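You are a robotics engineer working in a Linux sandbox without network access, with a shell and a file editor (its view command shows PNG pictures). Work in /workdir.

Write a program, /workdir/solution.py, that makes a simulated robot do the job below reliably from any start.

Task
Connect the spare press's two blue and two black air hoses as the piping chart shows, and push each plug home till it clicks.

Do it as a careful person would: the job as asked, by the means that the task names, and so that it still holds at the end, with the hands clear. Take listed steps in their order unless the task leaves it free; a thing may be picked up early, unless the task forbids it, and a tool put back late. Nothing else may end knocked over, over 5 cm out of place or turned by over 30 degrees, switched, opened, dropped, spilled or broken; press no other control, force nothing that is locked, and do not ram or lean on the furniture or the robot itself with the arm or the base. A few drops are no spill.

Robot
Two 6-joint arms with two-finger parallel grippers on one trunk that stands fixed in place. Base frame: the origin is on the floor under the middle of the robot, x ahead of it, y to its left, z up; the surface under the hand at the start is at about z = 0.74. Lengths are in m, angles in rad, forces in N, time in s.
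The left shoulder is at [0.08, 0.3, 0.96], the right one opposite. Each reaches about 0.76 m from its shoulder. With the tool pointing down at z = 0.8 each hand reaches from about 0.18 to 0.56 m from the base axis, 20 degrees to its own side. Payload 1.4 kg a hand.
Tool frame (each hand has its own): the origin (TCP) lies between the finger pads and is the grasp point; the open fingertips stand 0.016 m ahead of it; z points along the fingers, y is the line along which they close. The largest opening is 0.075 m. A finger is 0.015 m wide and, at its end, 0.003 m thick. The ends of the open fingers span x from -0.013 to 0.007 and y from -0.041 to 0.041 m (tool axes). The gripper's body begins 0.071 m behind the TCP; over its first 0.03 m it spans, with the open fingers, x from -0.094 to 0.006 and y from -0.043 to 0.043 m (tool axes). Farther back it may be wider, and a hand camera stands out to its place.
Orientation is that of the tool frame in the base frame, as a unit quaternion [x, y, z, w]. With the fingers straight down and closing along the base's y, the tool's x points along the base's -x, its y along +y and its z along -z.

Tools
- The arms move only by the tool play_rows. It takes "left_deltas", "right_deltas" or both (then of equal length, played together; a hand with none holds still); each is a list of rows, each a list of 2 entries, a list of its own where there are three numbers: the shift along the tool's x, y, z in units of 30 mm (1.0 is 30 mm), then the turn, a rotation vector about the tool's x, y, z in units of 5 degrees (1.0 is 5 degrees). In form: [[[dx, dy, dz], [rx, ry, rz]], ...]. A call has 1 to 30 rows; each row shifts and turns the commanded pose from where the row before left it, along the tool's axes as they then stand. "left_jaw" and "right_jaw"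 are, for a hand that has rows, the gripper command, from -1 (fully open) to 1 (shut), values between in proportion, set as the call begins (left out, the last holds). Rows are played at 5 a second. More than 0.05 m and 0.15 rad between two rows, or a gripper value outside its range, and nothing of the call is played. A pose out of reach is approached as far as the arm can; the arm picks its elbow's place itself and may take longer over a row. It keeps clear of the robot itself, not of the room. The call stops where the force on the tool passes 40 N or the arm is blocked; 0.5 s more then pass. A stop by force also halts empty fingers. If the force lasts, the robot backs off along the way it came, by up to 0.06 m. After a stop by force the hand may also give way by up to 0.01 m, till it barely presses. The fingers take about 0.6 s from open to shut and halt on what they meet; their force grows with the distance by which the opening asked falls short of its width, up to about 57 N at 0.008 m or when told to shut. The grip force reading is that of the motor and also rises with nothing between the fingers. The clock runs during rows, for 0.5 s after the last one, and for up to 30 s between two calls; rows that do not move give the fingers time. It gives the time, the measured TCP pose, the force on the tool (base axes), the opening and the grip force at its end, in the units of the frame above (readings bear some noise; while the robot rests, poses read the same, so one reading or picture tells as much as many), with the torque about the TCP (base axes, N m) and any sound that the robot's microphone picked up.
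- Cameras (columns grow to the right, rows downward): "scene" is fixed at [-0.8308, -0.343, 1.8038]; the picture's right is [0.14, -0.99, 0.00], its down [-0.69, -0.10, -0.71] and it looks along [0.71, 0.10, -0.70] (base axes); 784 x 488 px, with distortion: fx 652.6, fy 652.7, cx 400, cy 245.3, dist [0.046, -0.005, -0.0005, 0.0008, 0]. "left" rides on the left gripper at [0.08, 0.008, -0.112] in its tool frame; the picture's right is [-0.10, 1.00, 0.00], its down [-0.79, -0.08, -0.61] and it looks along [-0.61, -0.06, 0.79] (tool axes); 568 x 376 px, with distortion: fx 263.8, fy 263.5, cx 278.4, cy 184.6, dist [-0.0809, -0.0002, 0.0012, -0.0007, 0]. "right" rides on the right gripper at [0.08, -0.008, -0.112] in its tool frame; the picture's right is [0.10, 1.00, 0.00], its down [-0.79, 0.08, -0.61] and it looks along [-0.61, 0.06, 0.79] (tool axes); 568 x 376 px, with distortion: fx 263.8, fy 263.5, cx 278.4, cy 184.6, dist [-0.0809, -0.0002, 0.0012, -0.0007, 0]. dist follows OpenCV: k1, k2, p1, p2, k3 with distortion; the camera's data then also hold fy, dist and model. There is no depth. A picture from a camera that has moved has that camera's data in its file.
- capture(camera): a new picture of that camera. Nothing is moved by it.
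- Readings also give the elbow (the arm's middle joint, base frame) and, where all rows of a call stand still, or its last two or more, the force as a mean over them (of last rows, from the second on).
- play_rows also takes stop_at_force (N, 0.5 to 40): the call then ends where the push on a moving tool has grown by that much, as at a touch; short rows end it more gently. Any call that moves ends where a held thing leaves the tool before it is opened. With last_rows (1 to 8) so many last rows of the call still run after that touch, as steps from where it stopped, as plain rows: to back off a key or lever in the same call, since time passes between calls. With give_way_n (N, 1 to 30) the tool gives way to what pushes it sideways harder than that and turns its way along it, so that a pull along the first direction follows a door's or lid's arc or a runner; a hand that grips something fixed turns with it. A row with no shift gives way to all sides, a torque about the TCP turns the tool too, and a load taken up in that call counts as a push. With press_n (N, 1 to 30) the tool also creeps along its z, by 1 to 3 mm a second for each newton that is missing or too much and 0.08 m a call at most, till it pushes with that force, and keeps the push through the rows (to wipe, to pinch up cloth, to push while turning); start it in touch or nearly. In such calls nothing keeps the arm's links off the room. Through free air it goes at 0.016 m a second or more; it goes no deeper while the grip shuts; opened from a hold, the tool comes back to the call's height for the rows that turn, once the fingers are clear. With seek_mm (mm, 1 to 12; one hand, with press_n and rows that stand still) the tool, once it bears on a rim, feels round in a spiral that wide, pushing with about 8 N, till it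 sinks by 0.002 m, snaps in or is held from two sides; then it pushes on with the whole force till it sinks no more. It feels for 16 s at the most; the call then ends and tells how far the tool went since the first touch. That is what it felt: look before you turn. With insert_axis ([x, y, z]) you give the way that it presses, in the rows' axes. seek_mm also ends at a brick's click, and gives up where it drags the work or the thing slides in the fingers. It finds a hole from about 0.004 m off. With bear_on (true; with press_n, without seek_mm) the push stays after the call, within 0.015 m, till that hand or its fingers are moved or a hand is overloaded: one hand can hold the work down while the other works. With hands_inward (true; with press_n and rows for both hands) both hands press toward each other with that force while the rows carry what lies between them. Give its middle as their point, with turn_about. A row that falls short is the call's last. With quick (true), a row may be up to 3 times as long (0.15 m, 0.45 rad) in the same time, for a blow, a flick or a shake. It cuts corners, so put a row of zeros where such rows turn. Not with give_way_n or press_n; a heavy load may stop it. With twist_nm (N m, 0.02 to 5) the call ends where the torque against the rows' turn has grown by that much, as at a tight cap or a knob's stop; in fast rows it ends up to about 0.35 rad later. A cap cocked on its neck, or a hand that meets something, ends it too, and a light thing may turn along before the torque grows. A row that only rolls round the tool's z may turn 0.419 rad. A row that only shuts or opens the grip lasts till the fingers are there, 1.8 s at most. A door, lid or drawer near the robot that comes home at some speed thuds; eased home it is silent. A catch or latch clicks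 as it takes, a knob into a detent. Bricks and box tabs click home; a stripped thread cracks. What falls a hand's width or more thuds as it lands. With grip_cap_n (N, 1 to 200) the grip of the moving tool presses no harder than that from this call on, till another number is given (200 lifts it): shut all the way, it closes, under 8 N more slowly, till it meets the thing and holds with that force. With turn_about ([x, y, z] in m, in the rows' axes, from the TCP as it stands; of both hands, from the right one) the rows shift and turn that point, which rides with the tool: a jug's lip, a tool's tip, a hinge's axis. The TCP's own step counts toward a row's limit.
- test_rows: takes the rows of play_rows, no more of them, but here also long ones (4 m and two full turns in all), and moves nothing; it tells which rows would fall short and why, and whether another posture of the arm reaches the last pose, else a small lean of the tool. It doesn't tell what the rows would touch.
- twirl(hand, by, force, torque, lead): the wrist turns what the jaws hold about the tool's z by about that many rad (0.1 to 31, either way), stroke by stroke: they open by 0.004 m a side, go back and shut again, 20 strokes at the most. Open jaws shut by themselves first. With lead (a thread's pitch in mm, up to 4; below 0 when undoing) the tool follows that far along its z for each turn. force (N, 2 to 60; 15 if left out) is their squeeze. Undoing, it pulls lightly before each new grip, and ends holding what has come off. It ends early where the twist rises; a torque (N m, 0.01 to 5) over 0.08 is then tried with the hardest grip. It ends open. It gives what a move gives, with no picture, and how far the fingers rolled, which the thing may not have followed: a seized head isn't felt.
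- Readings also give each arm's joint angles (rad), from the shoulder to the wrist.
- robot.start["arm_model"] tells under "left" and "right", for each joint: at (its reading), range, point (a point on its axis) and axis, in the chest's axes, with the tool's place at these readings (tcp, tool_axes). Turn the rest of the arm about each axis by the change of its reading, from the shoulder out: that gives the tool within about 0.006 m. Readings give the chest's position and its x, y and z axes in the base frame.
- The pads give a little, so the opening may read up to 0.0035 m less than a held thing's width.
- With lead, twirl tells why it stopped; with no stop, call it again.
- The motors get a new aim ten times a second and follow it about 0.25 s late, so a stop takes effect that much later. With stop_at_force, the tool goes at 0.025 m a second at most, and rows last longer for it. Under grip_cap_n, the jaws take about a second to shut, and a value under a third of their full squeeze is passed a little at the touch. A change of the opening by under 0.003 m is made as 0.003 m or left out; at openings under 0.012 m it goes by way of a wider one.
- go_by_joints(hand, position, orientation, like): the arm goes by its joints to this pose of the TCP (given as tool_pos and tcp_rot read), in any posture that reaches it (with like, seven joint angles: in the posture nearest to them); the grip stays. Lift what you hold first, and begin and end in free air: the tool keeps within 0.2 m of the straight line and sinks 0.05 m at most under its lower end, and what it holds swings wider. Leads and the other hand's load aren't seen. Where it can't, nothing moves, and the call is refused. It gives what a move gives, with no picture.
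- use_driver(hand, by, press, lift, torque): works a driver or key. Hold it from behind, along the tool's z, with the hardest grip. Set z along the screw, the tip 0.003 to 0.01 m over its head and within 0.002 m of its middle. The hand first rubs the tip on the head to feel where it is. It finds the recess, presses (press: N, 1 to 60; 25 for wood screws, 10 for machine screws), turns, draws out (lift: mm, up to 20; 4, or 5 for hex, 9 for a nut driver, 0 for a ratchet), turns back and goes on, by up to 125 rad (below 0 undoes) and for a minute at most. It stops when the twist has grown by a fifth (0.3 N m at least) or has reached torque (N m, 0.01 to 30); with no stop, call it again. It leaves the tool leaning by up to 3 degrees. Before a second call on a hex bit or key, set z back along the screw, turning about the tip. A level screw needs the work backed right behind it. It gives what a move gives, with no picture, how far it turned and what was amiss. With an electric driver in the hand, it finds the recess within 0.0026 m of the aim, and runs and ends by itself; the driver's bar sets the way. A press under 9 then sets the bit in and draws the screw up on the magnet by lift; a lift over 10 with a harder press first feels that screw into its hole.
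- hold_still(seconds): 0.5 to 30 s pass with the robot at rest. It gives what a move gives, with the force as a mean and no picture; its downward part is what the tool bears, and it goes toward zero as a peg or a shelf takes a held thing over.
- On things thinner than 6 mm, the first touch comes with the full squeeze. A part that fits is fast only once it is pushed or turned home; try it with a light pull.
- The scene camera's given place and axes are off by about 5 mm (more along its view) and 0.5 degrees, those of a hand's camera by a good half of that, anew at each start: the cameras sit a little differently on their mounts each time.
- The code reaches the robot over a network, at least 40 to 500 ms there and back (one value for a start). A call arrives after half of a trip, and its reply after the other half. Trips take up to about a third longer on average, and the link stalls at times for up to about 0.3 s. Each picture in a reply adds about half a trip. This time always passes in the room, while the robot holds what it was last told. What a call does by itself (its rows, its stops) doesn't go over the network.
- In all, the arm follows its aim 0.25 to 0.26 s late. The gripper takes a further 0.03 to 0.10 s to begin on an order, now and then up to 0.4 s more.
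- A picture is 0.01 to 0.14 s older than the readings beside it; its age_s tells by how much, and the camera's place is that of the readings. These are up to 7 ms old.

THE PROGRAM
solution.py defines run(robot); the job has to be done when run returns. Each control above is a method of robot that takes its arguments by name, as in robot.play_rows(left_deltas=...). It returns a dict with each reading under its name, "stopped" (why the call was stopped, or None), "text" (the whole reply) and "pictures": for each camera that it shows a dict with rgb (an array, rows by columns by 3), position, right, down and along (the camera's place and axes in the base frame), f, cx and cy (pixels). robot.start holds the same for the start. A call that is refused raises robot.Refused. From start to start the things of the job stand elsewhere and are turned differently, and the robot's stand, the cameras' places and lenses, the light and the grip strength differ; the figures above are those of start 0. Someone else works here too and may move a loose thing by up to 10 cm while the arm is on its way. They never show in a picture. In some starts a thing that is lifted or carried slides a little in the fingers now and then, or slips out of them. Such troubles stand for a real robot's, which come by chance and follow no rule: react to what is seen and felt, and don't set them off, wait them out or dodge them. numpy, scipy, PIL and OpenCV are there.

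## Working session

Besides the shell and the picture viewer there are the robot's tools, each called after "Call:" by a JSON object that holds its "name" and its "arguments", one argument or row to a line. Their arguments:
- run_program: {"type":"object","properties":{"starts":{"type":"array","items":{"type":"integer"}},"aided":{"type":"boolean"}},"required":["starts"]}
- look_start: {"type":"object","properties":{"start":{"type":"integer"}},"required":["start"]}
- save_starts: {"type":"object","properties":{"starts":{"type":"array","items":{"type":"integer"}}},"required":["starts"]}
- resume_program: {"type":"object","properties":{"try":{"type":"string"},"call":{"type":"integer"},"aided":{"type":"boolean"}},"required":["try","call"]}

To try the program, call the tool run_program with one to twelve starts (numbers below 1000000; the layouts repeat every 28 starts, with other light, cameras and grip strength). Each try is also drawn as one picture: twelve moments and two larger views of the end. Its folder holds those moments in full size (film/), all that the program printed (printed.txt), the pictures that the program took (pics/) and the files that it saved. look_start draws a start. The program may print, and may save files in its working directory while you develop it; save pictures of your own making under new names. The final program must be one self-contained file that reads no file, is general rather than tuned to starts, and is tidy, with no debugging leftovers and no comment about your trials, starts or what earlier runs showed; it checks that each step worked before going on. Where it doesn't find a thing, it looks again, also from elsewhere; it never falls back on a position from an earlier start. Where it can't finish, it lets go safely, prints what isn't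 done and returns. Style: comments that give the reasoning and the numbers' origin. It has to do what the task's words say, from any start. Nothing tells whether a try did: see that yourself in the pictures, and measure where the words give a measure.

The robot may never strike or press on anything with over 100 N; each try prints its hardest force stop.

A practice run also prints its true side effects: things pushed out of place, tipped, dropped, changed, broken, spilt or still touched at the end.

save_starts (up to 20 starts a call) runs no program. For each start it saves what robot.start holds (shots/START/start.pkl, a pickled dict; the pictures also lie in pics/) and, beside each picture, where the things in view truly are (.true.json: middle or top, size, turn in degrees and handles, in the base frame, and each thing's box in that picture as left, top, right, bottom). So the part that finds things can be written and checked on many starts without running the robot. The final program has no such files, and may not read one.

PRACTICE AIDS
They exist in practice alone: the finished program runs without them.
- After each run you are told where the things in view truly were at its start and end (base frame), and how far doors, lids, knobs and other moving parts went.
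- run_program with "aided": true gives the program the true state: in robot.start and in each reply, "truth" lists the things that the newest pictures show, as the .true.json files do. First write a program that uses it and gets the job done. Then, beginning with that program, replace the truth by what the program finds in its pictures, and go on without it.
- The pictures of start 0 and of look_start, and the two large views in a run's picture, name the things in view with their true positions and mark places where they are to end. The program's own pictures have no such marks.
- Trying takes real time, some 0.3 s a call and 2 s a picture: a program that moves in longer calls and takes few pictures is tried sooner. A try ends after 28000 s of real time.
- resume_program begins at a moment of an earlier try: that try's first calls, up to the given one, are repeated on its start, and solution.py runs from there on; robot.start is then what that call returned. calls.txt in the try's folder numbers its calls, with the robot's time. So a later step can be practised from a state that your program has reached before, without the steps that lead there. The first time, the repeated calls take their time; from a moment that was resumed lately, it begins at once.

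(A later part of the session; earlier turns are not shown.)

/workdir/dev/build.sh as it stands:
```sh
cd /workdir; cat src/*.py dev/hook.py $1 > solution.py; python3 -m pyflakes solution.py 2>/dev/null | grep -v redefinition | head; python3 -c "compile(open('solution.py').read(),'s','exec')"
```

```bash
cd /workdir && cat src/70_job.py
```

```text
# ---------------------------------------------------------------- the job

MOST_SETBACKS, MOST_MOVES, MOST_PULLS = 16, 24, 4  # a job without trouble takes 2 to 6 moves
MOST_SHIFT = 0.04  # the press may be moved by 5 cm, and seating the plugs may add a little


def viewpoint(hand, place, height=0.96, turn=0.0, pitch=0.0):
    """A tool frame from which the camera has the place on the table above the fingers in its picture."""
    x, y = place[:2] - arm_base(hand)[:2]
    return from_polar(hand, np.array([np.clip(np.arctan2(y, x), -2.3, 2.3), np.clip(np.hypot(x, y) - 0.02, 0.24, 0.43),
                                      height, turn, pitch, 0.0]))


class Job:
    def __init__(self, robot):
        self.bench = Bench(robot)
        self.last_end = {}  # for each colour, the end of the press toward which a hose was moved last
        self.moves = dict.fromkeys(PORT_U, 0)  # how often a plug has been laid ready for each port
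        self.calibrated, self.pulls = False, 0
        self.setbacks = dict.fromkeys(COLOURS, 0)
        self.stale = None  # the points of the table that want a new look; None for all

    def calibrate_cameras(self):
        for arm in self.bench.arms.values():
            arm.mount, _ = fit_mount(arm.look(), arm.given_mount)

    def find_press(self):
        bench = self.bench
        for bearing in (None, -30, 40, 0, 75, -55):
            for hand, arm in bench.arms.items():
                if bearing is not None:
                    bench.use(hand)
                    bench.travel(arm, from_polar(hand, np.array([bearing * DEG * SIDE[hand], 0.25, 0.99, 0, 0, 0])), 0.02)
                if bench.look(arm, search=True).view is not None:
                    return
        raise Setback('the press is nowhere to be seen')

    def calibrate_arms(self):
        bench = self.bench
        for hand in sorted(SIDE, key=lambda hand: np.linalg.norm(bench.place[:2] - arm_base(hand)[:2])):
            if np.linalg.norm(bench.place[:2] - arm_base(hand)[:2]) < 0.62:
                arm = bench.use(hand)
                for u, height, turn, pitch in ((-0.1, 0.95, 0, 0), (0, 0.92, 30, 10), (0.1, 0.95, 0, 0), (0, 0.92, -30, 0)):
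                    bench.travel(arm, viewpoint(hand, apply(bench.press, (u, -0.03, 0)), height, turn * DEG, pitch * DEG), 0.02)
                    bench.look(arm, search=True)
        bench.chart = bench.press

    def zone(self, us, vs):
        """Points that cover that part of the table, in the press's frame."""
        u, v = np.meshgrid(np.arange(min(us), max(us) + MM, 0.025), np.arange(min(vs), max(vs) + MM, 0.025))
        X = apply(self.bench.press, np.c_[u.ravel(), v.ravel(), np.full(u.size, LYING_Z - TABLE)])
        return X[self.bench.room(X) > 0]

    def scan(self, X):
        """Looks at the points from above, each time from where most of the rest shows."""
        bench, views = self.bench, []
        if not len(X):
            return
        for hand, arm in bench.arms.items():
            poses = from_polar(hand, np.array([(SIDE[hand] * bearing * DEG, distance, 0.96, turn * DEG, 0, 0) for bearing in range(-60, 136, 15)
                                               for distance in (0.23, 0.3, 0.37, 0.44) for turn in (-60, 0, 60)]))
            for pose in poses[(bench.clearance(hand, poses, 0.02) > 0.04) & (poses[:, 1, 3] * SIDE[hand] > -0.05)]:
                camera = pose @ arm.mount
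                # A plug has to show as a whole.
                shown = np.linalg.norm(X - camera[:3, 3], axis=1) < 0.45
                for d in patch((-20, 20), (-20, 20)):
                    shown &= bench.in_sight(arm.shot, X + d, camera)
                views.append((arm, pose, shown))
        rest = np.ones(len(X), bool)
        while True:
            arm, pose, shown = max(views, key=lambda view: (view[2] & rest).mean() / (1 + np.linalg.norm(view[0].pose[:3, 3] - view[1][:3, 3])))
            if (shown & rest).mean() <= 0.015:
                return
            bench.travel(bench.use(arm.hand), pose, 0.02)
            bench.look(arm)
            rest &= ~shown

    def choose(self, plugs, port, direct, anchor):
        """The best way to bring one of the plugs nearer to the port: a grip, and where to lay it, or None to seat it."""
        bench, options, grips = self.bench, [], []
        ways, side = seaters(bench, port) if direct else {}, np.sign(PORT_U[port])
        for plug in plugs:
            path, bend = bench.trace(plug)
            # Once this plug is seated, the other has to lie beyond the press's end, where the hand has room.
            # It does if the hose bends that way and is drawn in from there. Each move in vain makes that count less.
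            u, v, _ = apply(inverse(bench.press), path[-1]) - mouth(port) + [0, LEG, 0]
            fuss = 0 if anchor else np.clip(9 - 1.5 * self.moves[port], 0, 6)
            inward, inside = fuss * (bend == side), fuss * rescale(np.arctan2(side * u, v), 42 * DEG, 24 * DEG)
            if not any(np.linalg.norm(other.place - path[-1]) < 0.04 for other in bench.loose if other.colour == plug.colour):
                inside = fuss  # the other plug is out of sight
            for grip, cost in grips_for(bench, plug):
                grips.append((cost + 0.5 * inward, grip, bend))
                if (grip.hand, grip.pitch) in ways and not grip.flip and not grip.roll:
                    options.append((cost + ways[grip.hand, grip.pitch] + max(inward, inside), grip, None))
        if min((cost for cost, _, _ in grips), default=np.inf) > 2 * REGRIP:
            hoses = [bench.trace(plug) for plug in plugs]
            if anchor and not plugs:  # the loose end is out of sight, so the hose is followed from its port
                seated = bench.press @ port_frame(anchor, HOME)
                seated[2, 3] = LYING_Z
                hoses = [(bench.trace(Stretch(COLOUR_OF[port], seated, 0, 0))[0][::-1], 0)]
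            grips += [(cost + REGRIP + 20 * (HOSE_LENGTH - stretch.slack), grip, bend) for path, bend in hoses
                      for stretch in bench.stretches(COLOUR_OF[port], path) for grip, cost in grips_for(bench, stretch)]
        if min((cost for cost, _, _ in options), default=np.inf) > REGRIP:
            best = {(grip.hand, grip.flip, bend): (cost, grip) for cost, grip, bend in sorted(grips, key=lambda item: -item[0])}
            spots = {bend: Spots(bench, bend, anchor) for _, _, bend in best}
            for (_, _, bend), (cost, grip) in best.items():
                spot, more = spots[bend].best(grip, port)
                options.append((cost + more, grip, spot))
        if not options or not np.isfinite(min(option[0] for option in options)):
            raise Setback('no plug can be taken')
        return min(options, key=lambda option: option[0])[1:]

    def bring(self, plugs, port, direct=False, anchor=None):
        """Moves one of the plugs toward the port, and with direct into it, if that suits. anchor holds its other end."""
        bench = self.bench
        grip, spot = self.choose(plugs, port, direct, anchor)
        handling, before = Handling(bench, grip), grip.plug.place
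        try:
            if grip.plug.back:
                handling.pinch()
            else:
                handling.take()
            if spot is None:
                handling.seat(port)
            else:
                self.moves[port] += 1
                handling.lay(spot, anchor is None)
        except Setback:
            bench.failed.append(grip)
            handling.give_up(anchor)
            raise
        X = self.zone((-0.56, 0.56), (-0.4, 0.16))
        after = apply(bench.press, mouth(port)) if spot is None else spot[:3, 3]
        self.stale = X[(np.linalg.norm(X - before, axis=1) < 0.17) | (np.linalg.norm(X - after, axis=1) < 0.3)]

    def free_hose(self):
        """Pulls at a hose that runs under the press. Returns False if there is none."""
        bench, options = self.bench, []
        for plug in bench.loose:
            u, v, _ = apply(inverse(bench.press), bench.trace(plug)[0]).T
            under = (np.abs(u) < PLATE_U) & (np.abs(v) < PLATE_V)
            side = np.sign(u[0])
            if under.any() and side * u[0] < PLATE_U + PULL:
                # It is pulled along the press's length, since across that the press would ride along on the hose.
                start = bench.press @ frame(spin(2, np.arccos(side)), (side * (PLATE_U + 0.07), v[under].max() - 0.025, LYING_Z - TABLE))
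                for grip, cost in grips_for(bench, plug):
                    poses = shifted(grip.frame(start), np.outer((0, PULL), start[:3, 0]) + 0.025 * UP)
                    ends = tightness(bench.clearance(grip.hand, poses, 0.014)) + strain(bench.arms[grip.hand].angles(poses), 0.3)
                    # The outer leg comes first: drawn across it, the inner one would jam.
                    options.append((cost + ends.max() - 60 * (side * u + v)[under.argmax()], grip, start))
        cost, grip, start = min(options, key=lambda option: option[0], default=(np.inf, None, None))
        if cost == np.inf:
            return False
        self.pulls += 1
        handling = Handling(bench, grip)
        try:
            handling.take()
            handling.draw_out(start)
        except Setback:
            bench.failed.append(grip)
            handling.give_up(None)
            raise
        bench.doubt_press(0.005)
        X = self.zone((-0.56, 0.56), (-0.3, 0.16))
        self.scan(X[np.linalg.norm(X - start[:3, 3], axis=1) < 0.27])
        return True

    def room_wanted(self):
        """How far each end of the press should go back for the hand to fit between the ports and the platform."""
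        bench, start = self.bench, self.bench.place
        ports = [port for port in PORT_U if port not in bench.plugged]
        best = -np.inf, None
        for left, right in sorted(np.ndindex(9, 9), key=lambda steps: sum(steps) + max(steps)):
            left, right = 0.006 * left, 0.006 * right
            moved = bench.chart @ frame(spin(2, (right - left) / 0.36), (0, (left + right) / 2, 0))
            if left + right > 2 * MOST_SHIFT:
                continue
            bench.place = np.r_[moved[:2, 3], heading_of(moved[:3, 0])]
            room = min(max(seat_room(bench, hand, port, SEAT_PITCHES[1]) for hand in SIDE) for port in ports)
            best = max(best, (room, (left, right)))
            if room > 0.011:
                break
        bench.place = start
        return best[1]

    def shove(self, port, distance):
        """Slides one end of the press back, with the side of the shut fingers against that port's fitting."""
        bench, way, options = self.bench, self.bench.press[:3, 1], []
        for hand in SIDE:
            for facing in (1, -1):
                point = np.array([-3, 4.5 * facing, 6]) * MM
                for pitch in (0.0, 12 * DEG, -8 * DEG):
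                    R = attitude(heading_of(facing * bench.press[:3, 0]), pitch)
                    line = frame(R, apply(bench.press, mouth(port)) - R @ point)
                    q = bench.arms[hand].angles(shifted(line, distance * way))
                    room = bench.clearance(hand, shifted(line, np.outer([-0.012], way)), SHUT, port)[0]
                    if room > 0.002 and joint_room(q) > 0:
                        aim = q + jacobian(hand, q, point).T @ way * 24 / STIFFNESS
                        options.append((min(room, 0.012) * 40 + min(joint_room(aim), 0.4) - abs(pitch), hand, line, point))
        if not options:
            raise Setback('the press cannot be reached')
        _, hand, line, point = max(options, key=lambda option: option[0])
        arm, near = bench.use(hand), -0.009 * way
        bench.travel(arm, shifted(line, near + 0.06 * UP), SHUT)
        before = bench.press
        bench.look(arm)
        line = bench.press @ inverse(before) @ line
        arm.follow([shifted(line, near + z * UP) for z in (0.03, 0.012)], 0.012)
        arm.settle(shifted(line, near), 1.5 * MM)
        arm.follow([line], 0.012, free=False)
        for force in (4, 9):
            arm.push(line, point, force * way)
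        start = last = way @ apply(arm.pose, point)
        for _ in range(30):  # the force eases off as the press moves, or it would run on
            arm.push(line, point, force * way)
            now = way @ apply(arm.pose, point)
            moved = now - start - 0.25 * MM * (force - 9)  # so much the arm gives, unread
            if moved > distance - 5 * MM or force > 26:
                break
            force, last = force + 1.2 - 0.16 * (now - last) / MM - 0.6 * (moved > 3 * MM), now
        arm.relax()
        arm.follow([shifted(arm.pose, -0.012 * way), shifted(arm.pose, -0.012 * way + 0.05 * UP)], 0.012, free=False)
        bench.press_slid(port, max(moved, 0))
        self.stale = self.zone((-0.3, 0.3), (-0.1, 0.16))
        self.look_at_press(arm, PORT_U[port] / 2)

    def look_at_press(self, arm, u=0.0):
        bench = self.bench
        for turn in (0, 30, -30):
            bench.travel(arm, viewpoint(arm.hand, apply(bench.press, (u, -0.03, 0)), 0.95, turn * DEG), 0.02)
            if bench.look(arm, search=True).view is not None:
                return
        raise Setback('the press is out of sight')

    def make_room(self):
        bench, wanted = self.bench, np.array(self.room_wanted())
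        for _ in range(8):
            now = inverse(bench.chart) @ bench.press
            short = wanted - apply(now, [(-0.18, 0, 0), (0.18, 0, 0)])[:, 1]
            room = min(max(seat_room(bench, hand, port, SEAT_PITCHES[1]) for hand in SIDE) for port in PORT_U)
            spare = MOST_SHIFT - np.linalg.norm(now[:2, 3])
            if room > 0.009 or short.max() < 0.003 or spare < 0.004:
                return
            self.shove(('LEFT A', 'RIGHT A')[short.argmax()], min(short.max() + 0.004, 0.03, spare / 0.5))

    def across(self, plug):
        return apply(inverse(self.bench.press), plug.place)[0]

    def separate(self, colour, plugs):
        """Works toward having one hose of the colour at each end of the press. Returns False if that is so.

        There is then no doubt which plugs belong together, and no hose has to be dragged past the ports.
        """
        ports = {np.sign(PORT_U[outer]): outer for kind, outer, _ in HOSES if kind == colour}
        ends = {side: [plug for plug in plugs if side * self.across(plug) > 0] for side in ports}
        full = max(ports, key=lambda side: (len(ends[side]), side != self.last_end.get(colour)))
        many, few = ends[full], ends[-full]
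        gap, a, b = min(((np.linalg.norm(a.place - b.place), a, b) for a in many for b in few),
                        key=lambda pair: pair[0], default=(np.inf, None, None))
        if not few:
            chosen, end = many, -full
        elif len(many) > 2:
            chosen, end = few + [min(many, key=lambda plug: np.linalg.norm(plug.bend - b.bend))], -full
        elif gap < (0.2 if len(plugs) == 4 else 0.3):
            chosen, end = ([a], full) if abs(self.across(a)) < abs(self.across(b)) else (few, -full)
        else:
            return False
        self.last_end[colour] = end
        self.bring(chosen, ports[end])
        return True

    def step(self, colour):
        """Does the next thing that is wanted for the hoses of that colour."""
        bench = self.bench
        plugs = [plug for plug in bench.loose if plug.colour == colour]
        hoses = [ports for kind, *ports in HOSES if kind == colour and not bench.plugged.issuperset(ports)]
        # A hose that is begun comes first, and then the one that was moved last, as it lies on top.
        ports = min(hoses, key=lambda ports: (bench.plugged.isdisjoint(ports), np.sign(PORT_U[ports[0]]) != self.last_end.get(colour)))
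        # The outer port comes first, so that the other plug trails on the open table beyond the press's end.
        port, other = sorted(ports, key=lambda port: port in bench.plugged)
        if other in bench.plugged:
            bend = apply(bench.press, mouth(other) - [0, LEG, 0])
            mates = [plug for plug in plugs if np.linalg.norm(plug.bend - bend) < 0.24]
            self.bring(sorted(mates, key=lambda plug: np.linalg.norm(plug.bend - bend))[:1], port, True, other)
        elif len(hoses) == 1:
            self.bring(plugs, port, True)
        elif not self.separate(colour, plugs):
            self.bring([plug for plug in plugs if self.across(plug) * PORT_U[port] > 0], port, True)

    def inspect(self):
        """Looks the ports over, and takes up again any that twice shows empty and never plugged."""
        bench, empty = self.bench, dict.fromkeys(self.bench.plugged, 0)
        for u, turn in ((-0.09, 0), (0.09, 0), (-0.14, 30), (0.14, -30), (0, 0)):
            if not empty:
                return
            place = apply(bench.press, (u, -0.06, 0))
            arm = bench.use(min(SIDE, key=lambda hand: np.linalg.norm(place - arm_base(hand))))
            bench.travel(arm, viewpoint(arm.hand, place, 0.95, turn * DEG), 0.02)
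            shot = bench.look(arm)
            for port in list(empty):
                verdict = shows_plug(shot, port, COLOUR_OF[port])
                empty[port] += verdict is not None
                if verdict:
                    del empty[port]
        bench.plugged -= {port for port, count in empty.items() if count > 1}

    def prepare(self):
        if not self.calibrated:
            self.calibrate_cameras()
            self.find_press()
            self.calibrate_arms()
            self.calibrated = True
        self.scan(self.zone((-0.52, 0.52), (-0.36, 0.12)))
        while self.pulls < MOST_PULLS and self.free_hose():
            pass
        self.stale = []
        self.make_room()

    def work(self):
        """Goes on from a fresh look after each setback, till the job is done or there is no hope of it."""
        bench, prepared = self.bench, False
        while sum(self.setbacks.values()) < MOST_SETBACKS and sum(self.moves.values()) < MOST_MOVES:
            # Black comes first, as its ports lie between the blue ones; but a colour that gives trouble waits.
            wanted = {COLOUR_OF[port] for port in PORT_U if port not in bench.plugged}
            colour = min(wanted or COLOURS, key=lambda colour: (self.setbacks[colour] // 5, colour != 'black'))
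            try:
                if not prepared:
                    self.prepare()
                    prepared = True
                if wanted:
                    self.scan(self.zone((-0.52, 0.52), (-0.36, 0.12)) if self.stale is None else self.stale)
                    self.step(colour)
                else:
                    self.inspect()
                    if len(bench.plugged) == len(PORT_U):
                        return
                    raise Setback('a plug has come out')
            except Setback as why:
                print(f'Setback: {why}')
                self.setbacks[colour] += 1
                self.stale = None

    def finish(self):
        for arm in self.bench.arms.values():
            try:
                self.bench.park(arm)
            except Setback as why:
                print(f'The {arm.hand} arm could not be parked: {why}')
        missing = [f'{colour} plug in port {port}' for port, colour in COLOUR_OF.items() if port not in self.bench.plugged]
        print('Not done: ' + ', '.join(missing) if missing else 'All eight plugs have clicked home.')


def run(robot):
    job = Job(robot)
    job.work()
    job.finish()
```

```bash
cd /workdir && cat src/40_arm.py && sh dev/build.sh
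```

```text
# ---------------------------------------------------------------- moving an arm
# Measured by pushing: each joint is a spring between its aim and its angle (N m / rad), and
# friction leaves it short of the aim by about DEAD_BAND (rad).

STIFFNESS = np.array([80, 80, 80, 10, 10, 10.0])
DEAD_BAND = np.array([5, 14, 12, 12, 12, 12]) * 1e-3
WIDEST, SHUT = 0.075, 0.0
SHORT = 'the arm fell short'


def droop(q):
    """What shoulder and elbow bend, unread, under the hand: 0.05 rad per metre of lever, fitted to pictures."""
    fore = np.hypot(*FOREARM) * np.sin(q[..., 1] + q[..., 2] - np.arctan2(FOREARM[1], FOREARM[0]))
    return 0.05 * (fore[..., None] * [0, 1, 1, 0, 0, 0] + UPPER_ARM * np.sin(q[..., 1:2]) * [0, 1, 0, 0, 0, 0])


class Setback(Exception):
    """A step did not work out; the job goes on from a fresh look."""


class Arm:
    """One arm. Frames given to it are true ones: it allows for what its joint readings are off by."""

    def __init__(self, robot, hand):
        self.robot, self.hand = robot, hand
        self.error = np.zeros(9)  # what each joint is off by, and the tool's place in the first posture
        self.lag = np.array([-DEAD_BAND, DEAD_BAND])  # aim less angle, after turning either way
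        self.aim, self.aim_known = None, False  # the commanded frame, and whether that is beyond doubt
        self.snaps, self.shot = 0, None
        self.held = None  # the frame of what the fingers hold, in tool axes
        self.read(robot.start)
        self.first = self.q
        self.given_mount = inverse(tool_frame(hand, self.q)) @ camera_frame(robot.start['pictures'][hand])
        self.mount = self.given_mount

    def read(self, reply):
        q, s = reply[f'{self.hand}_joint angles'], SIDE[self.hand]
        q = np.array([-s * q[0], q[1], q[3], q[4], s * (q[5] - np.pi / 2), s * q[6]])
        # The tool's place is given more finely than the angles.
        rest = reply[f'{self.hand}_tool_pos'] - tool_frame(self.hand, q)[:3, 3]
        self.q = q + np.linalg.pinv(jacobian(self.hand, q), rcond=0.05) @ rest
        self.opening = reply[f'{self.hand}_width']
        self.force = np.array(reply[f'{self.hand}_force'])
        self.snaps += sum(word in line for line in reply['text'].split('\n') if line.startswith('heard')
                          for word in ('snap', 'click'))

    def shift(self, error):
        """However the joints are off, the readings are true to millimetres where the hand starts."""
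        bent = self.first + droop(self.first) + error[:6]
        return (tool_frame(self.hand, self.first) - tool_frame(self.hand, bent))[:3, 3] + error[6:]

    def pose_with(self, error):
        return shifted(tool_frame(self.hand, self.q + droop(self.q) + error[:6]), self.shift(error))

    @property
    def pose(self):
        return self.pose_with(self.error)

    def angles(self, poses):
        """What the joints read at these true frames; NaN where out of reach."""
        q = joints_for(self.hand, shifted(np.asarray(poses), -self.shift(self.error)))
        return q - droop(q) - self.error[:6]

    def look(self):
        picture = self.robot.capture(camera=self.hand)['pictures'][self.hand]
        shot = Shot(picture, self.pose @ self.mount, self.opening)
        shot.mask_hand(self.mount)
        shot.maps, self.shot = materials(shot), shot
        return shot

    def take_hold(self):
        """Makes the commanded frame known again, by commanding the present one."""
        here = tool_frame(self.hand, self.q)
        try:
            self.read(self.robot.go_by_joints(hand=self.hand, position=here[:3, 3].tolist(),
                                              orientation=Rotation.from_matrix(here[:3, :3]).as_quat().tolist()))
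            self.aim, self.aim_known = here, True
        except self.robot.Refused:  # it is tried again before the next move
            self.aim = here if self.aim is None else self.aim

    def play(self, aims, step, opening=None, pause=0):
        """Commands the joint angles in turn, step metres a row. Returns why it was stopped, or None."""
        goals = [tool_frame(self.hand, q) for q in aims]
        jaw = {} if opening is None else {f'{self.hand}_jaw': float(1 - 2 * opening / WIDEST)}
        while True:
            if not self.aim_known:
                self.take_hold()
            frames = [self.aim]
            for goal in goals:
                whole = untwist(inverse(frames[-1]) @ goal)
                count = int(max(np.linalg.norm(whole[3:]) / step, np.linalg.norm(whole[:3]) / min(5 * step, 0.14))) + 1
                frames += list(frames[-1] @ twist(whole * np.arange(1, count + 1)[:, None] / count))
            frames, goals = frames[:31] + frames[-1:] * pause, frames[31:]
            rows = [untwist(inverse(before) @ after) for before, after in zip(frames, frames[1:])]
            rows = [[(row[3:] / 0.03).tolist(), (row[:3] / (5 * DEG)).tolist()] for row in rows]
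            try:
                reply = self.robot.play_rows(**{f'{self.hand}_deltas': rows}, **jaw)
            except self.robot.Refused as why:
                raise Setback(str(why)) from why
            self.read(reply)
            self.aim, stopped = frames[-1], reply['stopped'] or (SHORT if 'short by' in reply['text'] else None)
            if stopped:
                self.aim, self.aim_known = None, False
            if reply['stopped'] or not goals:
                return stopped

    def grip(self, opening):
        self.play([], 0, opening, pause=5)

    def joints(self, poses):
        q = self.angles(poses)
        if np.isnan(q).any():
            raise Setback('a pose is out of reach')
        return np.clip(q, JOINT_LOW - [0, 0, 0.1, 0, 0, 0] + 0.035, JOINT_HIGH - 0.035)

    def lead(self, turn):
        """What to add to the aims, so that joints turning so get there. Idle ones are held mid-band."""
        return self.lag.mean(0) + np.clip(turn / 0.0015, -1, 1) * (self.lag[1] - self.lag[0]) / 2

    def follow(self, poses, step=0.02, opening=None, free=True):
        """Moves through the frames. With free, nothing is touched, and the lag is learnt from the result."""
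        goals = self.joints(poses)
        turns = np.diff(np.vstack([self.q, goals]), axis=0)
        aims = goals + self.lead(turns)
        stopped = self.play(aims, step, opening)
        if stopped == SHORT:  # maybe only on the way
            stopped = self.play(aims[-1:], step)
            if stopped in (None, SHORT) and np.linalg.norm(self.pose[:3, 3] - poses[-1][:3, 3]) < (0.012 if free else 0.03):
                return
        if stopped:
            raise Setback(stopped)
        if free and (np.abs(aims[-1] - self.q) > 4.5 * DEAD_BAND).any():  # more than friction accounts for
            self.aim_known = False
            return
        for j in np.flatnonzero((np.abs(turns[-1]) > 0.0015) & free):
            way = int(turns[-1, j] > 0)
            seen = np.clip(aims[-1, j] - self.q[j], -3.5 * DEAD_BAND[j], 3.5 * DEAD_BAND[j])
            self.lag[way, j] += 0.7 * (seen - self.lag[way, j])
            band = np.clip(self.lag[1, j] - self.lag[0, j], DEAD_BAND[j], 4.5 * DEAD_BAND[j])
            self.lag[1 - way, j] = self.lag[way, j] + (-band if way else band)

    def settle(self, goal, within=MM, point=(0, 0, 0), tries=4):
        """Closes in on the frame till the given point of the tool is there."""
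        for _ in range(tries):
            miss = untwist(inverse(self.pose) @ goal)[:3]
            if np.linalg.norm(apply(self.pose, point) - apply(goal, point)) < within and np.abs(miss).max() < 0.02:
                return
            self.follow([goal], 0.012)

    def push(self, line, point, force, nods=(0,)):
        """Pushes with that force (a vector, N) at a point of the tool, keeping the attitude of the frame line.

        The aim is the frame on the line that the tool has got to, plus what the springs give under
        the force. Pressing by the robot's own control would fold the soft wrist instead. While it
        pushes, the tool tips up or down about the point by each of the nods in turn.
        """
        way = unit(force * [1, 1, 0])
        goal = shifted(line, way * (way @ (apply(self.pose, point) - apply(line, point)) + 2 * MM))
        pivot = frame(spin(2, heading_of(way)), apply(goal, point))
        q = self.joints(pivot @ frame(spin(1, np.array(nods, float)), np.zeros(3)) @ inverse(pivot) @ goal)
        give = force @ jacobian(self.hand, self.q, point) / STIFFNESS
        aims = list(q + give)
        # A call that ends 0.1 m short of its aim counts as blocked and drops the push, so it ends with less.
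        beyond = np.linalg.norm((tool_frame(self.hand, aims[-1]) - tool_frame(self.hand, self.q))[:3, 3])
        if beyond > 0.08:
            aims += aims[-1:] * 3 + [q[-1] + give * 0.08 / beyond]
        return self.play(aims, 0.016)

    def relax(self):
        """Takes the push off, without moving."""
        self.play([self.q + self.lag.mean(0)], 0.025)
```

Call:
{"name": "run_program", "arguments": {
  "starts": [18,24,14,8,12,21],
  "aided": true
}}

```text
start 18: the program ran to its end; ended at 3363 s after 1953 calls; force stops 1, the hardest at 40 N; side effects: air hose blue2 is still touched; air hose black2 is still touched; picture: runs/048_start18/film.png
truly, at the start (base frame, m): blue air hose middle [-0.04, -0.552, 0.747]; blue hose plug middle [-0.152, -0.525, 0.747], turned -118.0 degrees; blue hose plug middle [-0.132, -0.489, 0.747], turned -126.0 degrees; blue air hose middle [0.116, -0.523, 0.744]; blue hose plug middle [0.001, -0.525, 0.747], turned -86.0 degrees; blue hose plug middle [0.008, -0.486, 0.747], turned -89.0 degrees; black air hose middle [0.493, -0.056, 0.746]; black hose plug middle [0.588, -0.12, 0.747], turned 43.0 degrees; black hose plug middle [0.559, -0.148, 0.747], turned 35.0 degrees; black air hose middle [0.418, -0.065, 0.744]; black hose plug middle [0.495, -0.149, 0.747], turned 28.0 degrees; black hose plug middle [0.46, -0.17, 0.747], turned 22.0 degrees; spare press middle [0.279, -0.438, 0.789], turned -137.0 degrees; piping chart middle [0.486, -0.559, 0.873], turned -130.0 degrees
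truly, at the end (base frame, m): blue air hose middle [0.306, -0.233, 0.766]; blue hose plug middle [0.401, -0.171, 0.747], turned -130.0 degrees; blue air hose middle [0.159, -0.404, 0.804]; blue hose plug middle [0.111, -0.526, 0.786], turned 37.0 degrees; blue hose plug middle [0.257, -0.396, 0.785], turned 46.0 degrees; black hose plug middle [0.232, -0.418, 0.785], turned 38.0 degrees; black air hose middle [0.165, -0.394, 0.804]; black hose plug middle [0.205, -0.442, 0.786], turned -133.0 degrees
Not done: black plug in port RIGHT B
cpu 181 moves 13 shift [-1.  6. 24.]

start 24: the program ran to its end; ended at 2314 s after 1639 calls; force stops 0; side effects: none; picture: runs/048_start24/film.png
truly, at the start (base frame, m): blue air hose middle [0.358, -0.359, 0.744]; blue hose plug middle [0.246, -0.372, 0.747], turned -97.0 degrees; blue hose plug middle [0.249, -0.33, 0.747], turned -105.0 degrees; blue air hose middle [0.42, -0.225, 0.744]; blue hose plug middle [0.325, -0.287, 0.747], turned -72.0 degrees; blue hose plug middle [0.309, -0.251, 0.747], turned -78.0 degrees; black air hose middle [0.388, 0.409, 0.744]; black hose plug middle [0.5, 0.43, 0.747], turned 87.0 degrees; black hose plug middle [0.5, 0.389, 0.747], turned 80.0 degrees; black air hose middle [0.358, 0.3, 0.744]; black hose plug middle [0.466, 0.334, 0.747], turned 94.0 degrees; black hose plug middle [0.471, 0.292, 0.747], turned 86.0 degrees; spare press middle [0.506, 0.03, 0.789], turned -79.0 degrees
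truly, at the end (base frame, m): blue air hose middle [0.435, -0.098, 0.784]; blue hose plug middle [0.55, -0.158, 0.786], turned 107.0 degrees; blue hose plug middle [0.478, 0.024, 0.786], turned 113.0 degrees; blue air hose middle [0.36, 0.073, 0.768]; blue hose plug middle [0.464, 0.056, 0.786], turned 104.0 degrees; blue hose plug middle [0.417, 0.173, 0.786], turned 106.0 degrees; black air hose middle [0.377, 0.029, 0.768]; black hose plug middle [0.49, -0.007, 0.786], turned 108.0 degrees; black hose plug middle [0.432, 0.137, 0.785], turned 114.0 degrees; black air hose middle [0.425, -0.12, 0.77]; black hose plug middle [0.534, -0.121, 0.785], turned 106.0 degrees; black hose plug middle [0.503, -0.04, 0.785], turned 113.0 degrees
a pose is out of reach
a pose is out of reach
All eight plugs have clicked home.
cpu 140 moves 5 shift [11.  4. 38.]

start 14: the program ran to its end; ended at 3085 s after 1943 calls; force stops 0; side effects: none; picture: runs/048_start14/film.png
truly, at the start (base frame, m): blue air hose middle [-0.002, -0.52, 0.747]; blue hose plug middle [-0.102, -0.465, 0.747], turned -132.0 degrees; blue hose plug middle [-0.074, -0.436, 0.747], turned -140.0 degrees; blue air hose middle [0.037, -0.56, 0.747]; blue hose plug middle [-0.066, -0.509, 0.747], turned -131.0 degrees; blue hose plug middle [-0.038, -0.479, 0.747], turned -138.0 degrees; black air hose middle [0.493, -0.056, 0.744]; black hose plug middle [0.587, -0.12, 0.747], turned 42.0 degrees; black hose plug middle [0.557, -0.15, 0.747], turned 34.0 degrees; black air hose middle [0.386, -0.106, 0.744]; black hose plug middle [0.489, -0.154, 0.747], turned 52.0 degrees; black hose plug middle [0.465, -0.187, 0.747], turned 44.0 degrees; spare press middle [0.275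, -0.437, 0.787], turned -129.0 degrees; piping chart middle [0.441, -0.594, 0.873], turned -135.0 degrees
truly, at the end (base frame, m): blue air hose middle [0.305, -0.304, 0.767]; blue hose plug middle [0.33, -0.412, 0.786], turned 40.0 degrees; blue hose plug middle [0.419, -0.322, 0.786], turned 48.0 degrees; blue air hose middle [0.195, -0.36, 0.766]; blue hose plug middle [0.201, -0.37, 0.748], turned 160.0 degrees; blue hose plug middle [0.306, -0.438, 0.786], turned -135.0 degrees; black air hose middle [0.27, -0.342, 0.779]; black hose plug middle [0.283, -0.461, 0.786], turned 41.0 degrees; black hose plug middle [0.391, -0.35, 0.786], turned 48.0 degrees; black air hose middle [0.154, -0.447, 0.769]; black hose plug middle [0.196, -0.549, 0.785], turned 40.0 degrees; black hose plug middle [0.258, -0.487, 0.785], turned 47.0 degrees; spare press middle [0.344, -0.499, 0.787], turned -134.0 degrees; piping chart middle [0.464, -0.615, 0.873], turned -134.0 degrees
Not done: blue plug in port RIGHT A
cpu 151 moves 4 shift [-4.  4. 96.]

start 8: the program ran to its end; ended at 1685 s after 1127 calls; force stops 0; side effects: none; picture: runs/048_start8/film.png
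truly, at the start (base frame, m): blue air hose middle [0.319, -0.382, 0.744]; blue hose plug middle [0.207, -0.37, 0.747], turned -110.0 degrees; blue hose plug middle [0.219, -0.33, 0.747], turned -118.0 degrees; blue air hose middle [0.44, -0.367, 0.744]; blue hose plug middle [0.341, -0.312, 0.747], turned -132.0 degrees; blue hose plug middle [0.367, -0.28, 0.747], turned -140.0 degrees; black air hose middle [0.271, 0.371, 0.746]; black hose plug middle [0.251, 0.492, 0.747], turned 171.0 degrees; black hose plug middle [0.354, 0.461, 0.747], turned 138.0 degrees; black air hose middle [0.372, 0.323, 0.749]; black hose plug middle [0.482, 0.356, 0.747], turned 105.0 degrees; black hose plug middle [0.484, 0.315, 0.747], turned 105.0 degrees; spare press middle [0.53, 0.024, 0.787], turned -94.0 degrees
truly, at the end (base frame, m): blue air hose middle [0.372, 0.149, 0.773]; blue hose plug middle [0.463, 0.08, 0.786], turned 80.0 degrees; blue hose plug middle [0.473, 0.207, 0.785], turned 88.0 degrees; blue air hose middle [0.372, -0.046, 0.772]; blue hose plug middle [0.461, 0.045, 0.786], turned -93.0 degrees; blue hose plug middle [0.447, -0.15, 0.786], turned -99.0 degrees; black air hose middle [0.374, 0.095, 0.767]; black hose plug middle [0.47, 0.167, 0.785], turned -91.0 degrees; black hose plug middle [0.459, 0.013, 0.785], turned -100.0 degrees; black air hose middle [0.351, -0.053, 0.769]; black hose plug middle [0.45, -0.11, 0.786], turned 78.0 degrees; black hose plug middle [0.456, -0.023, 0.785], turned 84.0 degrees
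a pose is out of reach
All eight plugs have clicked home.
cpu 105 moves 7 shift [-1.  1.  4.]

start 12: the program ran to its end; ended at 1596 s after 925 calls; force stops 0; side effects: air hose blue2 is still touched; picture: runs/048_start12/film.png
truly, at the start (base frame, m): blue air hose middle [-0.042, -0.516, 0.745]; blue hose plug middle [-0.157, -0.52, 0.747], turned -100.0 degrees; blue hose plug middle [-0.149, -0.479, 0.747], turned -108.0 degrees; blue air hose middle [0.048, -0.619, 0.747]; blue hose plug middle [-0.048, -0.557, 0.747], turned -138.0 degrees; blue hose plug middle [-0.005, -0.516, 0.752], turned -150.0 degrees; black air hose middle [0.493, -0.056, 0.746]; black hose plug middle [0.588, -0.119, 0.747], turned 43.0 degrees; black hose plug middle [0.559, -0.148, 0.747], turned 35.0 degrees; black air hose middle [0.4, -0.035, 0.744]; black hose plug middle [0.473, -0.122, 0.747], turned 25.0 degrees; black hose plug middle [0.436, -0.142, 0.747], turned 19.0 degrees; spare press middle [0.322, -0.415, 0.787], turned -134.0 degrees; piping chart middle [0.467, -0.553, 0.873], turned -135.0 degrees
truly, at the end (base frame, m): blue air hose middle [0.27, -0.233, 0.774]; blue hose plug middle [0.316, -0.352, 0.786], turned -142.0 degrees; blue hose plug middle [0.393, -0.251, 0.785], turned -129.0 degrees; blue air hose middle [0.17, -0.422, 0.789]; blue hose plug middle [0.175, -0.535, 0.786], turned 48.0 degrees; blue hose plug middle [0.295, -0.38, 0.786], turned 54.0 degrees; black air hose middle [0.248, -0.289, 0.772]; black hose plug middle [0.275, -0.405, 0.786], turned 46.0 degrees; black hose plug middle [0.369, -0.283, 0.785], turned 55.0 degrees; black air hose middle [0.145, -0.409, 0.772]; black hose plug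 middle [0.2, -0.503, 0.785], turned 48.0 degrees; black hose plug middle [0.253, -0.434, 0.786], turned 53.0 degrees; spare press middle [0.34, -0.436, 0.787], turned -127.0 degrees; piping chart middle [0.474, -0.556, 0.873], turned -133.0 degrees
All eight plugs have clicked home.
cpu 76 moves 3 shift [ 8.  0. 30.]

start 21: the program ran to its end; ended at 2820 s after 1268 calls; force stops 1, the hardest at 40 N; side effects: none; picture: runs/048_start21/film.png
truly, at the start (base frame, m): blue air hose middle [0.418, 0.08, 0.744]; blue hose plug middle [0.341, -0.003, 0.747], turned -55.0 degrees; blue hose plug middle [0.317, 0.03, 0.747], turned -63.0 degrees; blue air hose middle [0.41, 0.222, 0.744]; blue hose plug middle [0.36, 0.121, 0.747], turned -39.0 degrees; blue hose plug middle [0.327, 0.145, 0.747], turned -47.0 degrees; black air hose middle [-0.086, 0.635, 0.745]; black hose plug middle [-0.022, 0.729, 0.747], turned 132.0 degrees; black hose plug middle [0.007, 0.7, 0.747], turned 125.0 degrees; black air hose middle [-0.052, 0.568, 0.744]; black hose plug middle [0.023, 0.653, 0.747], turned 125.0 degrees; black hose plug middle [0.048, 0.619, 0.747], turned 117.0 degrees; spare press middle [0.242, 0.469, 0.787], turned -56.0 degrees; piping chart middle [0.449, 0.584, 0.873], turned -44.0 degrees
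truly, at the end (base frame, m): blue air hose middle [0.097, 0.479, 0.77]; blue hose plug middle [0.209, 0.495, 0.786], turned 129.0 degrees; blue hose plug middle [0.125, 0.591, 0.786], turned 133.0 degrees; blue air hose middle [0.355, 0.301, 0.77]; blue hose plug middle [0.36, 0.32, 0.785], turned 131.0 degrees; blue hose plug middle [0.246, 0.266, 0.748], turned -98.0 degrees; black air hose middle [0.228, 0.317, 0.773]; black hose plug middle [0.333, 0.351, 0.785], turned 126.0 degrees; black hose plug middle [0.276, 0.417, 0.786], turned 132.0 degrees; black air hose middle [0.135, 0.443, 0.775]; black hose plug middle [0.253, 0.444, 0.786], turned 127.0 degrees; black hose plug middle [0.151, 0.561, 0.785], turned 133.0 degrees; spare press middle [0.296, 0.502, 0.787], turned -49.0 degrees; piping chart middle [0.453, 0.586, 0.873], turned -46.0 degrees
Not done: blue plug in port 2
cpu 131 moves 5 shift [ 6.  6. 62.]
```

View /workdir/runs/048_start12/film.png

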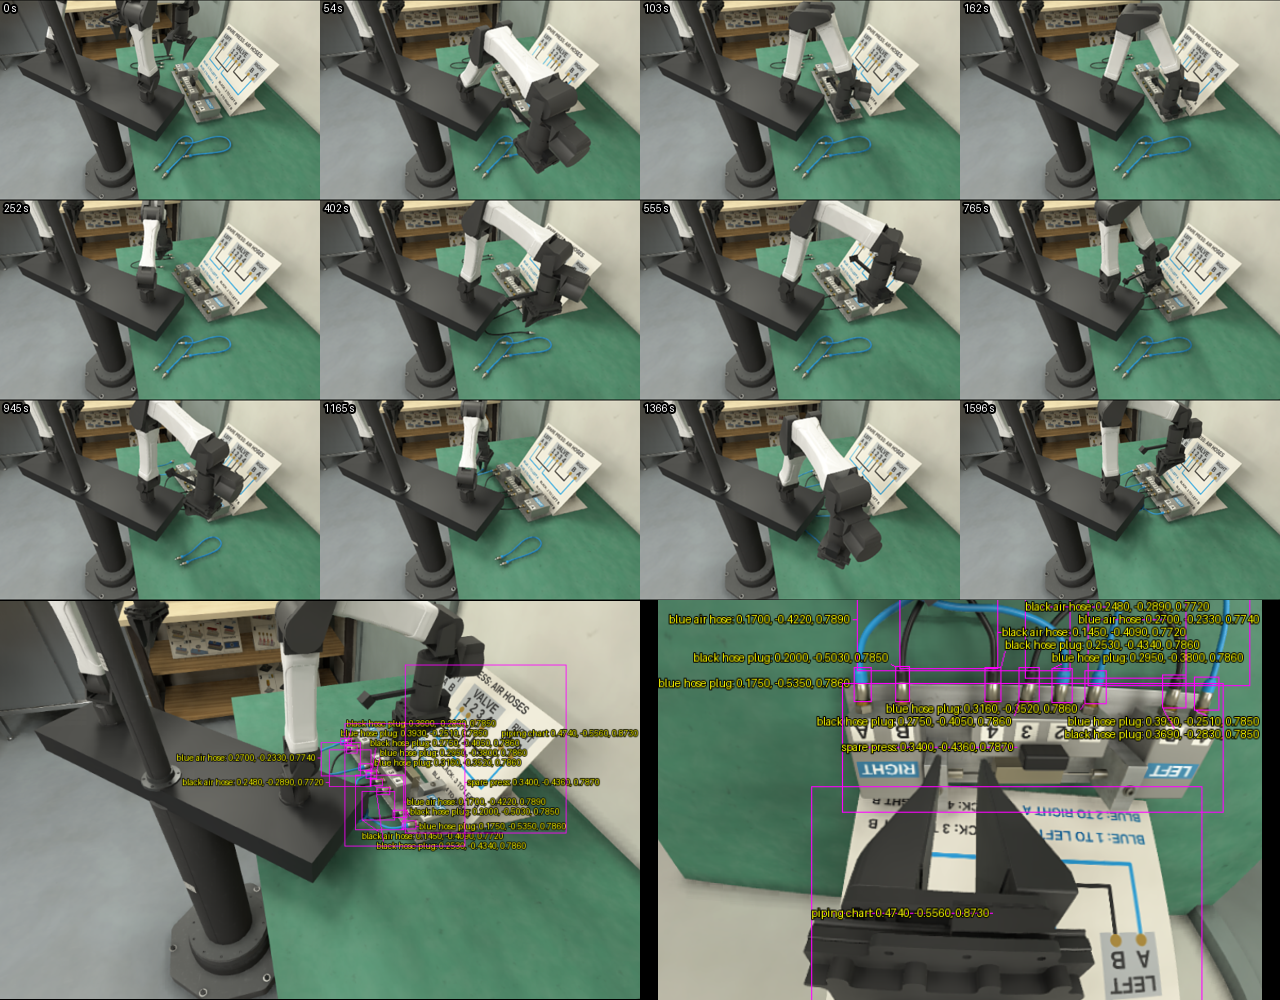

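```bash
cd /workdir && for r in 18 24 14 8 12 21; do echo == $r; grep -a SETBACK runs/048_start$r/log.txt | cut -c1-200; done; ls runs/048_start12/film
```

```text
== 18
[313] SETBACK the plug does not go into port RIGHT B ['run', 'work', 'step', 'bring', 'seat'] openings [0.0204, 0.0122]
[501] SETBACK the plug does not go into port 4 ['run', 'work', 'step', 'bring', 'seat'] openings [0.0204, 0.0124]
[548] SETBACK the plug does not show in the fingers ['run', 'work', 'step', 'bring', 'take'] openings [0.0204, 0.0122]
[1199] SETBACK the fingers hold no hose, or more than one ['run', 'work', 'step', 'bring', 'pinch'] openings [0.0204, 0.0108]
[1394] SETBACK a plug has come out ['_run_module_as_main', '_run_code', '<module>', 'run', 'work'] openings [0.0204, 0.0204]
[1487] SETBACK the arm fell short ['bring', 'seat', 'approach', 'follow'] openings [0.0204, 0.0124]
[1501] SETBACK stopped in row 1 (right hand): the arm was blocked; the commanded pose is now the measured one ['lay', 'touch_down', 'follow'] openings [0.0204, 0.0124]
[1539] SETBACK the plug is not where it was ['run', 'work', 'step', 'bring', 'take'] openings [0.0204, 0.0304]
[1589] SETBACK the arm fell short ['bring', 'seat', 'approach', 'follow'] openings [0.0204, 0.0124]
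[1669] SETBACK the hose is not where it was ['run', 'work', 'step', 'bring', 'pinch'] openings [0.0204, 0.0256]
[1789] SETBACK there is no room for the hand ['run', 'work', 'step', 'bring', 'take'] openings [0.0204, 0.03]
[1859] SETBACK no plug can be taken ['run', 'work', 'step', 'bring', 'choose'] openings [0.0204, 0.0204]
[1878] SETBACK no plug can be taken ['run', 'work', 'step', 'bring', 'choose'] openings [0.0204, 0.0204]
[1896] SETBACK no plug can be taken ['run', 'work', 'step', 'bring', 'choose'] openings [0.0204, 0.0204]
[1915] SETBACK no plug can be taken ['run', 'work', 'step', 'bring', 'choose'] openings [0.0204, 0.0204]
[1933] SETBACK no plug can be taken ['run', 'work', 'step', 'bring', 'choose'] openings [0.0204, 0.0204]
[1952] SETBACK no plug can be taken ['run', 'work', 'step', 'bring', 'choose'] openings [0.0204, 0.0204]
== 24
[335] SETBACK the plug does not go into port 4 ['run', 'work', 'step', 'bring', 'seat'] openings [0.0202, 0.0123]
[425] SETBACK the plug does not go into port 4 ['run', 'work', 'step', 'bring', 'seat'] openings [0.0202, 0.0123]
[504] SETBACK the plug does not go into port 4 ['run', 'work', 'step', 'bring', 'seat'] openings [0.0202, 0.0123]
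[759] SETBACK the plug does not go into port 3 ['run', 'work', 'step', 'bring', 'seat'] openings [0.0123, 0.0202]
[825] SETBACK a pose is out of reach ['seat', 'press_home', 'push', 'joints'] openings [0.0123, 0.0202]
[828] SETBACK the plug does not go into port 3 ['run', 'work', 'step', 'bring', 'seat'] openings [0.0123, 0.0202]
[1138] SETBACK the fingers hold no plug, or more than one ['run', 'work', 'step', 'bring', 'take'] openings [0.0202, 0.0252]
[1163] SETBACK no plug can be taken ['run', 'work', 'step', 'bring', 'choose'] openings [0.0202, 0.0202]
[1181] SETBACK no plug can be taken ['run', 'work', 'step', 'bring', 'choose'] openings [0.0202, 0.0202]
[1199] SETBACK no plug can be taken ['run', 'work', 'step', 'bring', 'choose'] openings [0.0202, 0.0202]
[1217] SETBACK no plug can be taken ['run', 'work', 'step', 'bring', 'choose'] openings [0.0202, 0.0202]
[1407] SETBACK the plug sits badly in the fingers ['work', 'step', 'bring', 'seat', 'line_up'] openings [0.0202, 0.0123]
[1545] SETBACK a pose is out of reach ['seat', 'press_home', 'push', 'joints'] openings [0.0202, 0.0123]
[1548] SETBACK the plug does not go into port 2 ['run', 'work', 'step', 'bring', 'seat'] openings [0.0202, 0.0123]
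== 14
[43] SETBACK the plug is not where it was ['run', 'work', 'prepare', 'free_hose', 'take'] openings [0.0198, 0.0297]
[174] SETBACK the fingers hold no plug, or more than one ['run', 'work', 'prepare', 'free_hose', 'take'] openings [0.0198, 0.0]
[533] SETBACK the plug does not go into port 4 ['run', 'work', 'step', 'bring', 'seat'] openings [0.0198, 0.0123]
[610] SETBACK the plug does not go into port 4 ['run', 'work', 'step', 'bring', 'seat'] openings [0.0198, 0.0123]
[738] SETBACK the plug sits badly in the fingers ['work', 'step', 'bring', 'seat', 'line_up'] openings [0.0198, 0.0122]
[804] SETBACK the plug does not show in the fingers ['work', 'step', 'separate', 'bring', 'take'] openings [0.0198, 0.0122]
[968] SETBACK the plug does not go into port LEFT A ['run', 'work', 'step', 'bring', 'seat'] openings [0.0198, 0.0123]
[1077] SETBACK the plug does not go into port LEFT A ['run', 'work', 'step', 'bring', 'seat'] openings [0.0198, 0.0123]
[1194] SETBACK the plug sits badly in the fingers ['work', 'step', 'bring', 'seat', 'line_up'] openings [0.0198, 0.0123]
[1325] SETBACK the plug sits badly in the fingers ['work', 'step', 'bring', 'seat', 'line_up'] openings [0.0198, 0.0123]
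[1541] SETBACK the arm fell short ['bring', 'seat', 'approach', 'follow'] openings [0.0198, 0.0123]
[1638] SETBACK the plug sits badly in the fingers ['work', 'step', 'bring', 'seat', 'line_up'] openings [0.0198, 0.0123]
[1695] SETBACK the arm fell short ['bring', 'seat', 'approach', 'follow'] openings [0.0198, 0.0123]
[1904] SETBACK a plug has come out ['_run_module_as_main', '_run_code', '<module>', 'run', 'work'] openings [0.0198, 0.0204]
[1925] SETBACK no plug can be taken ['run', 'work', 'step', 'bring', 'choose'] openings [0.0198, 0.0204]
[1942] SETBACK no plug can be taken ['run', 'work', 'step', 'bring', 'choose'] openings [0.0198, 0.0204]
== 8
[316] SETBACK the plug is not where it was ['run', 'work', 'step', 'bring', 'take'] openings [0.0301, 0.0203]
[363] SETBACK the fingers hold no plug, or more than one ['run', 'work', 'step', 'bring', 'take'] openings [0.0, 0.0203]
[567] SETBACK a pose is out of reach ['lay', 'travel', 'follow', 'joints'] openings [0.0203, 0.0119]
[1006] SETBACK a pose is out of reach ['seat', 'press_home', 'push', 'joints'] openings [0.0203, 0.0123]
[1009] SETBACK the plug does not go into port 2 ['run', 'work', 'step', 'bring', 'seat'] openings [0.0203, 0.0123]
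== 12
[276] SETBACK the fingers hold no plug, or more than one ['run', 'work', 'step', 'bring', 'take'] openings [0.0198, 0.0]
[843] SETBACK the plug does not go into port 2 ['run', 'work', 'step', 'bring', 'seat'] openings [0.0198, 0.0122]
== 21
[240] SETBACK the plug does not go into port RIGHT B ['run', 'work', 'step', 'bring', 'seat'] openings [0.0122, 0.0199]
[579] SETBACK the plug is not where it was ['run', 'work', 'step', 'bring', 'take'] openings [0.0304, 0.0199]
[607] SETBACK the plug is not where it was ['run', 'work', 'step', 'bring', 'take'] openings [0.0304, 0.0199]
[898] SETBACK there is no room for the hand ['run', 'work', 'step', 'bring', 'take'] openings [0.0302, 0.0199]
[947] SETBACK the plug sits badly in the fingers ['work', 'step', 'bring', 'seat', 'line_up'] openings [0.0124, 0.0199]
[1049] SETBACK no plug can be taken ['run', 'work', 'step', 'bring', 'choose'] openings [0.0204, 0.0199]
[1069] SETBACK no plug can be taken ['run', 'work', 'step', 'bring', 'choose'] openings [0.0204, 0.0199]
[1087] SETBACK no plug can be taken ['run', 'work', 'step', 'bring', 'choose'] openings [0.0204, 0.0199]
[1108] SETBACK no plug can be taken ['run', 'work', 'step', 'bring', 'choose'] openings [0.0204, 0.0199]
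[1127] SETBACK no plug can be taken ['run', 'work', 'step', 'bring', 'choose'] openings [0.0204, 0.0199]
[1144] SETBACK no plug can be taken ['run', 'work', 'step', 'bring', 'choose'] openings [0.0204, 0.0199]
[1178] SETBACK the fingers hold no hose, or more than one ['run', 'work', 'step', 'bring', 'pinch'] openings [0.0141, 0.0199]
[1204] SETBACK no plug can be taken ['run', 'work', 'step', 'bring', 'choose'] openings [0.0202, 0.0199]
[1225] SETBACK no plug can be taken ['run', 'work', 'step', 'bring', 'choose'] openings [0.0202, 0.0199]
[1246] SETBACK no plug can be taken ['run', 'work', 'step', 'bring', 'choose'] openings [0.0202, 0.0199]
[1267] SETBACK no plug can be taken ['run', 'work', 'step', 'bring', 'choose'] openings [0.0202, 0.0199]
00_0s.png
01_54s.png
02_103s.png
03_162s.png
04_252s.png
05_402s.png
06_555s.png
07_765s.png
08_945s.png
09_1165s.png
10_1366s.png
11_1596s.png
```

```bash
cd /workdir && cat dev/v.sh; W=150 sh dev/v.sh 048_start24 240 580
```

```text
# v.sh RUN [from [to]]: short view of a log
awk -F'[][]' -v a=${2:-0} -v b=${3:-99999} '$2>=a && $2<=b' /workdir/runs/$1/log.txt | grep -v "  fed\|choose\|  tip\|heard: snap" | sed 's/ w 0.01.*crowd/ crowd/; s/openings.*//' | cut -c1-${W:-190}
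[264]   pushes 4:4.5/-0 11:9.1/-0 15:7.8/-3 16:7.4/-3 18:7.9/-3 19:7.9/-3 21:5.7/-4B 22:71.6/9
[279] scan u(37,-249,117)0.7 u(362,-270,-111)0.6 u(236,-417,154)0.4 u(262,-429,154)0.5 a(245,-352,-130)0.1 a(-349,89,-23)0.2 a(-385,107,-21)0.1
[279] take black (245,-352,-130) right flip 0 pitch 12 roll 0 crowd 0.06
[299]  held [-11.6  -0.1  12.9] tilt 4.5 true (6, 0.787) crowd 0.01
[299] seat 4
[332]   pushes 4:4.6/0 11:9.1/-8
[335] SETBACK the plug does not go into port 4 ['run', 'work', 'step', 'bring', 'seat'] 
[336] lay (359,-159,-60) (False,)
[347]   touch True [ 0.7  0.6 -4.2]
[367] scan u(238,-414,143)0.1 u(83,-279,132)0.4 u(362,-271,-121)0.8 a(362,-158,-66)0.2 a(-384,106,-21)0.4 a(-348,89,-19)0.3
[367] take black (362,-158,-66) right flip 0 pitch 12 roll 0 crowd 0.21
[383]   touch True [ 1.   0.4 -3.2]
[387]  held [-12.1  -0.1  13.2] tilt -0.8 true (-1, 0.777) crowd 0.00
[387] seat 4
[422]   pushes 4:3.0/0 11:8.5/-2 15:7.1/-4 16:7.0/-4
[425] SETBACK the plug does not go into port 4 ['run', 'work', 'step', 'bring', 'seat'] 
[426] lay (359,-159,-59) (False,)
[454] scan u(80,-280,136)0.1 u(358,-269,-117)1.4 u(236,-414,151)0.2 a(360,-157,-64)0.1 a(-351,93,-29)0.0 a(-390,109,-23)0.0
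[454] take black (360,-157,-64) right flip 0 pitch 6 roll 0 crowd 0.07
[473]  held [-11.    0.1  11.3] tilt -2.8 true (-3, 0.777) crowd 0.00
[473] seat 4
[501]   pushes 4:3.9/1 11:9.3/-1 15:8.0/-4 16:7.4/-4 18:7.9/-4
[504] SETBACK the plug does not go into port 4 ['run', 'work', 'step', 'bring', 'seat'] 
[505] lay (359,-160,-60) (False,)
[534] scan u(360,-267,-119)0.9 u(237,-414,151)0.2 u(81,-280,134)0.1 a(359,-159,-68)0.0 a(-384,105,-19)0.4 a(-348,93,-27)0.0
[534] take black (359,-159,-68) right flip 0 pitch 18 roll 0 crowd 0.02
[552]  held [-5.8 -0.  12.8] tilt -2.8 true (-4, 0.78) crowd 0.00
[552] seat 4
[555]   SLID [  0.  -20.3   0.3   2.1   0.2   3.1]
[557]   SLID [ 0.  12.8  0.3 -1.2  0.1 -2. ]
```

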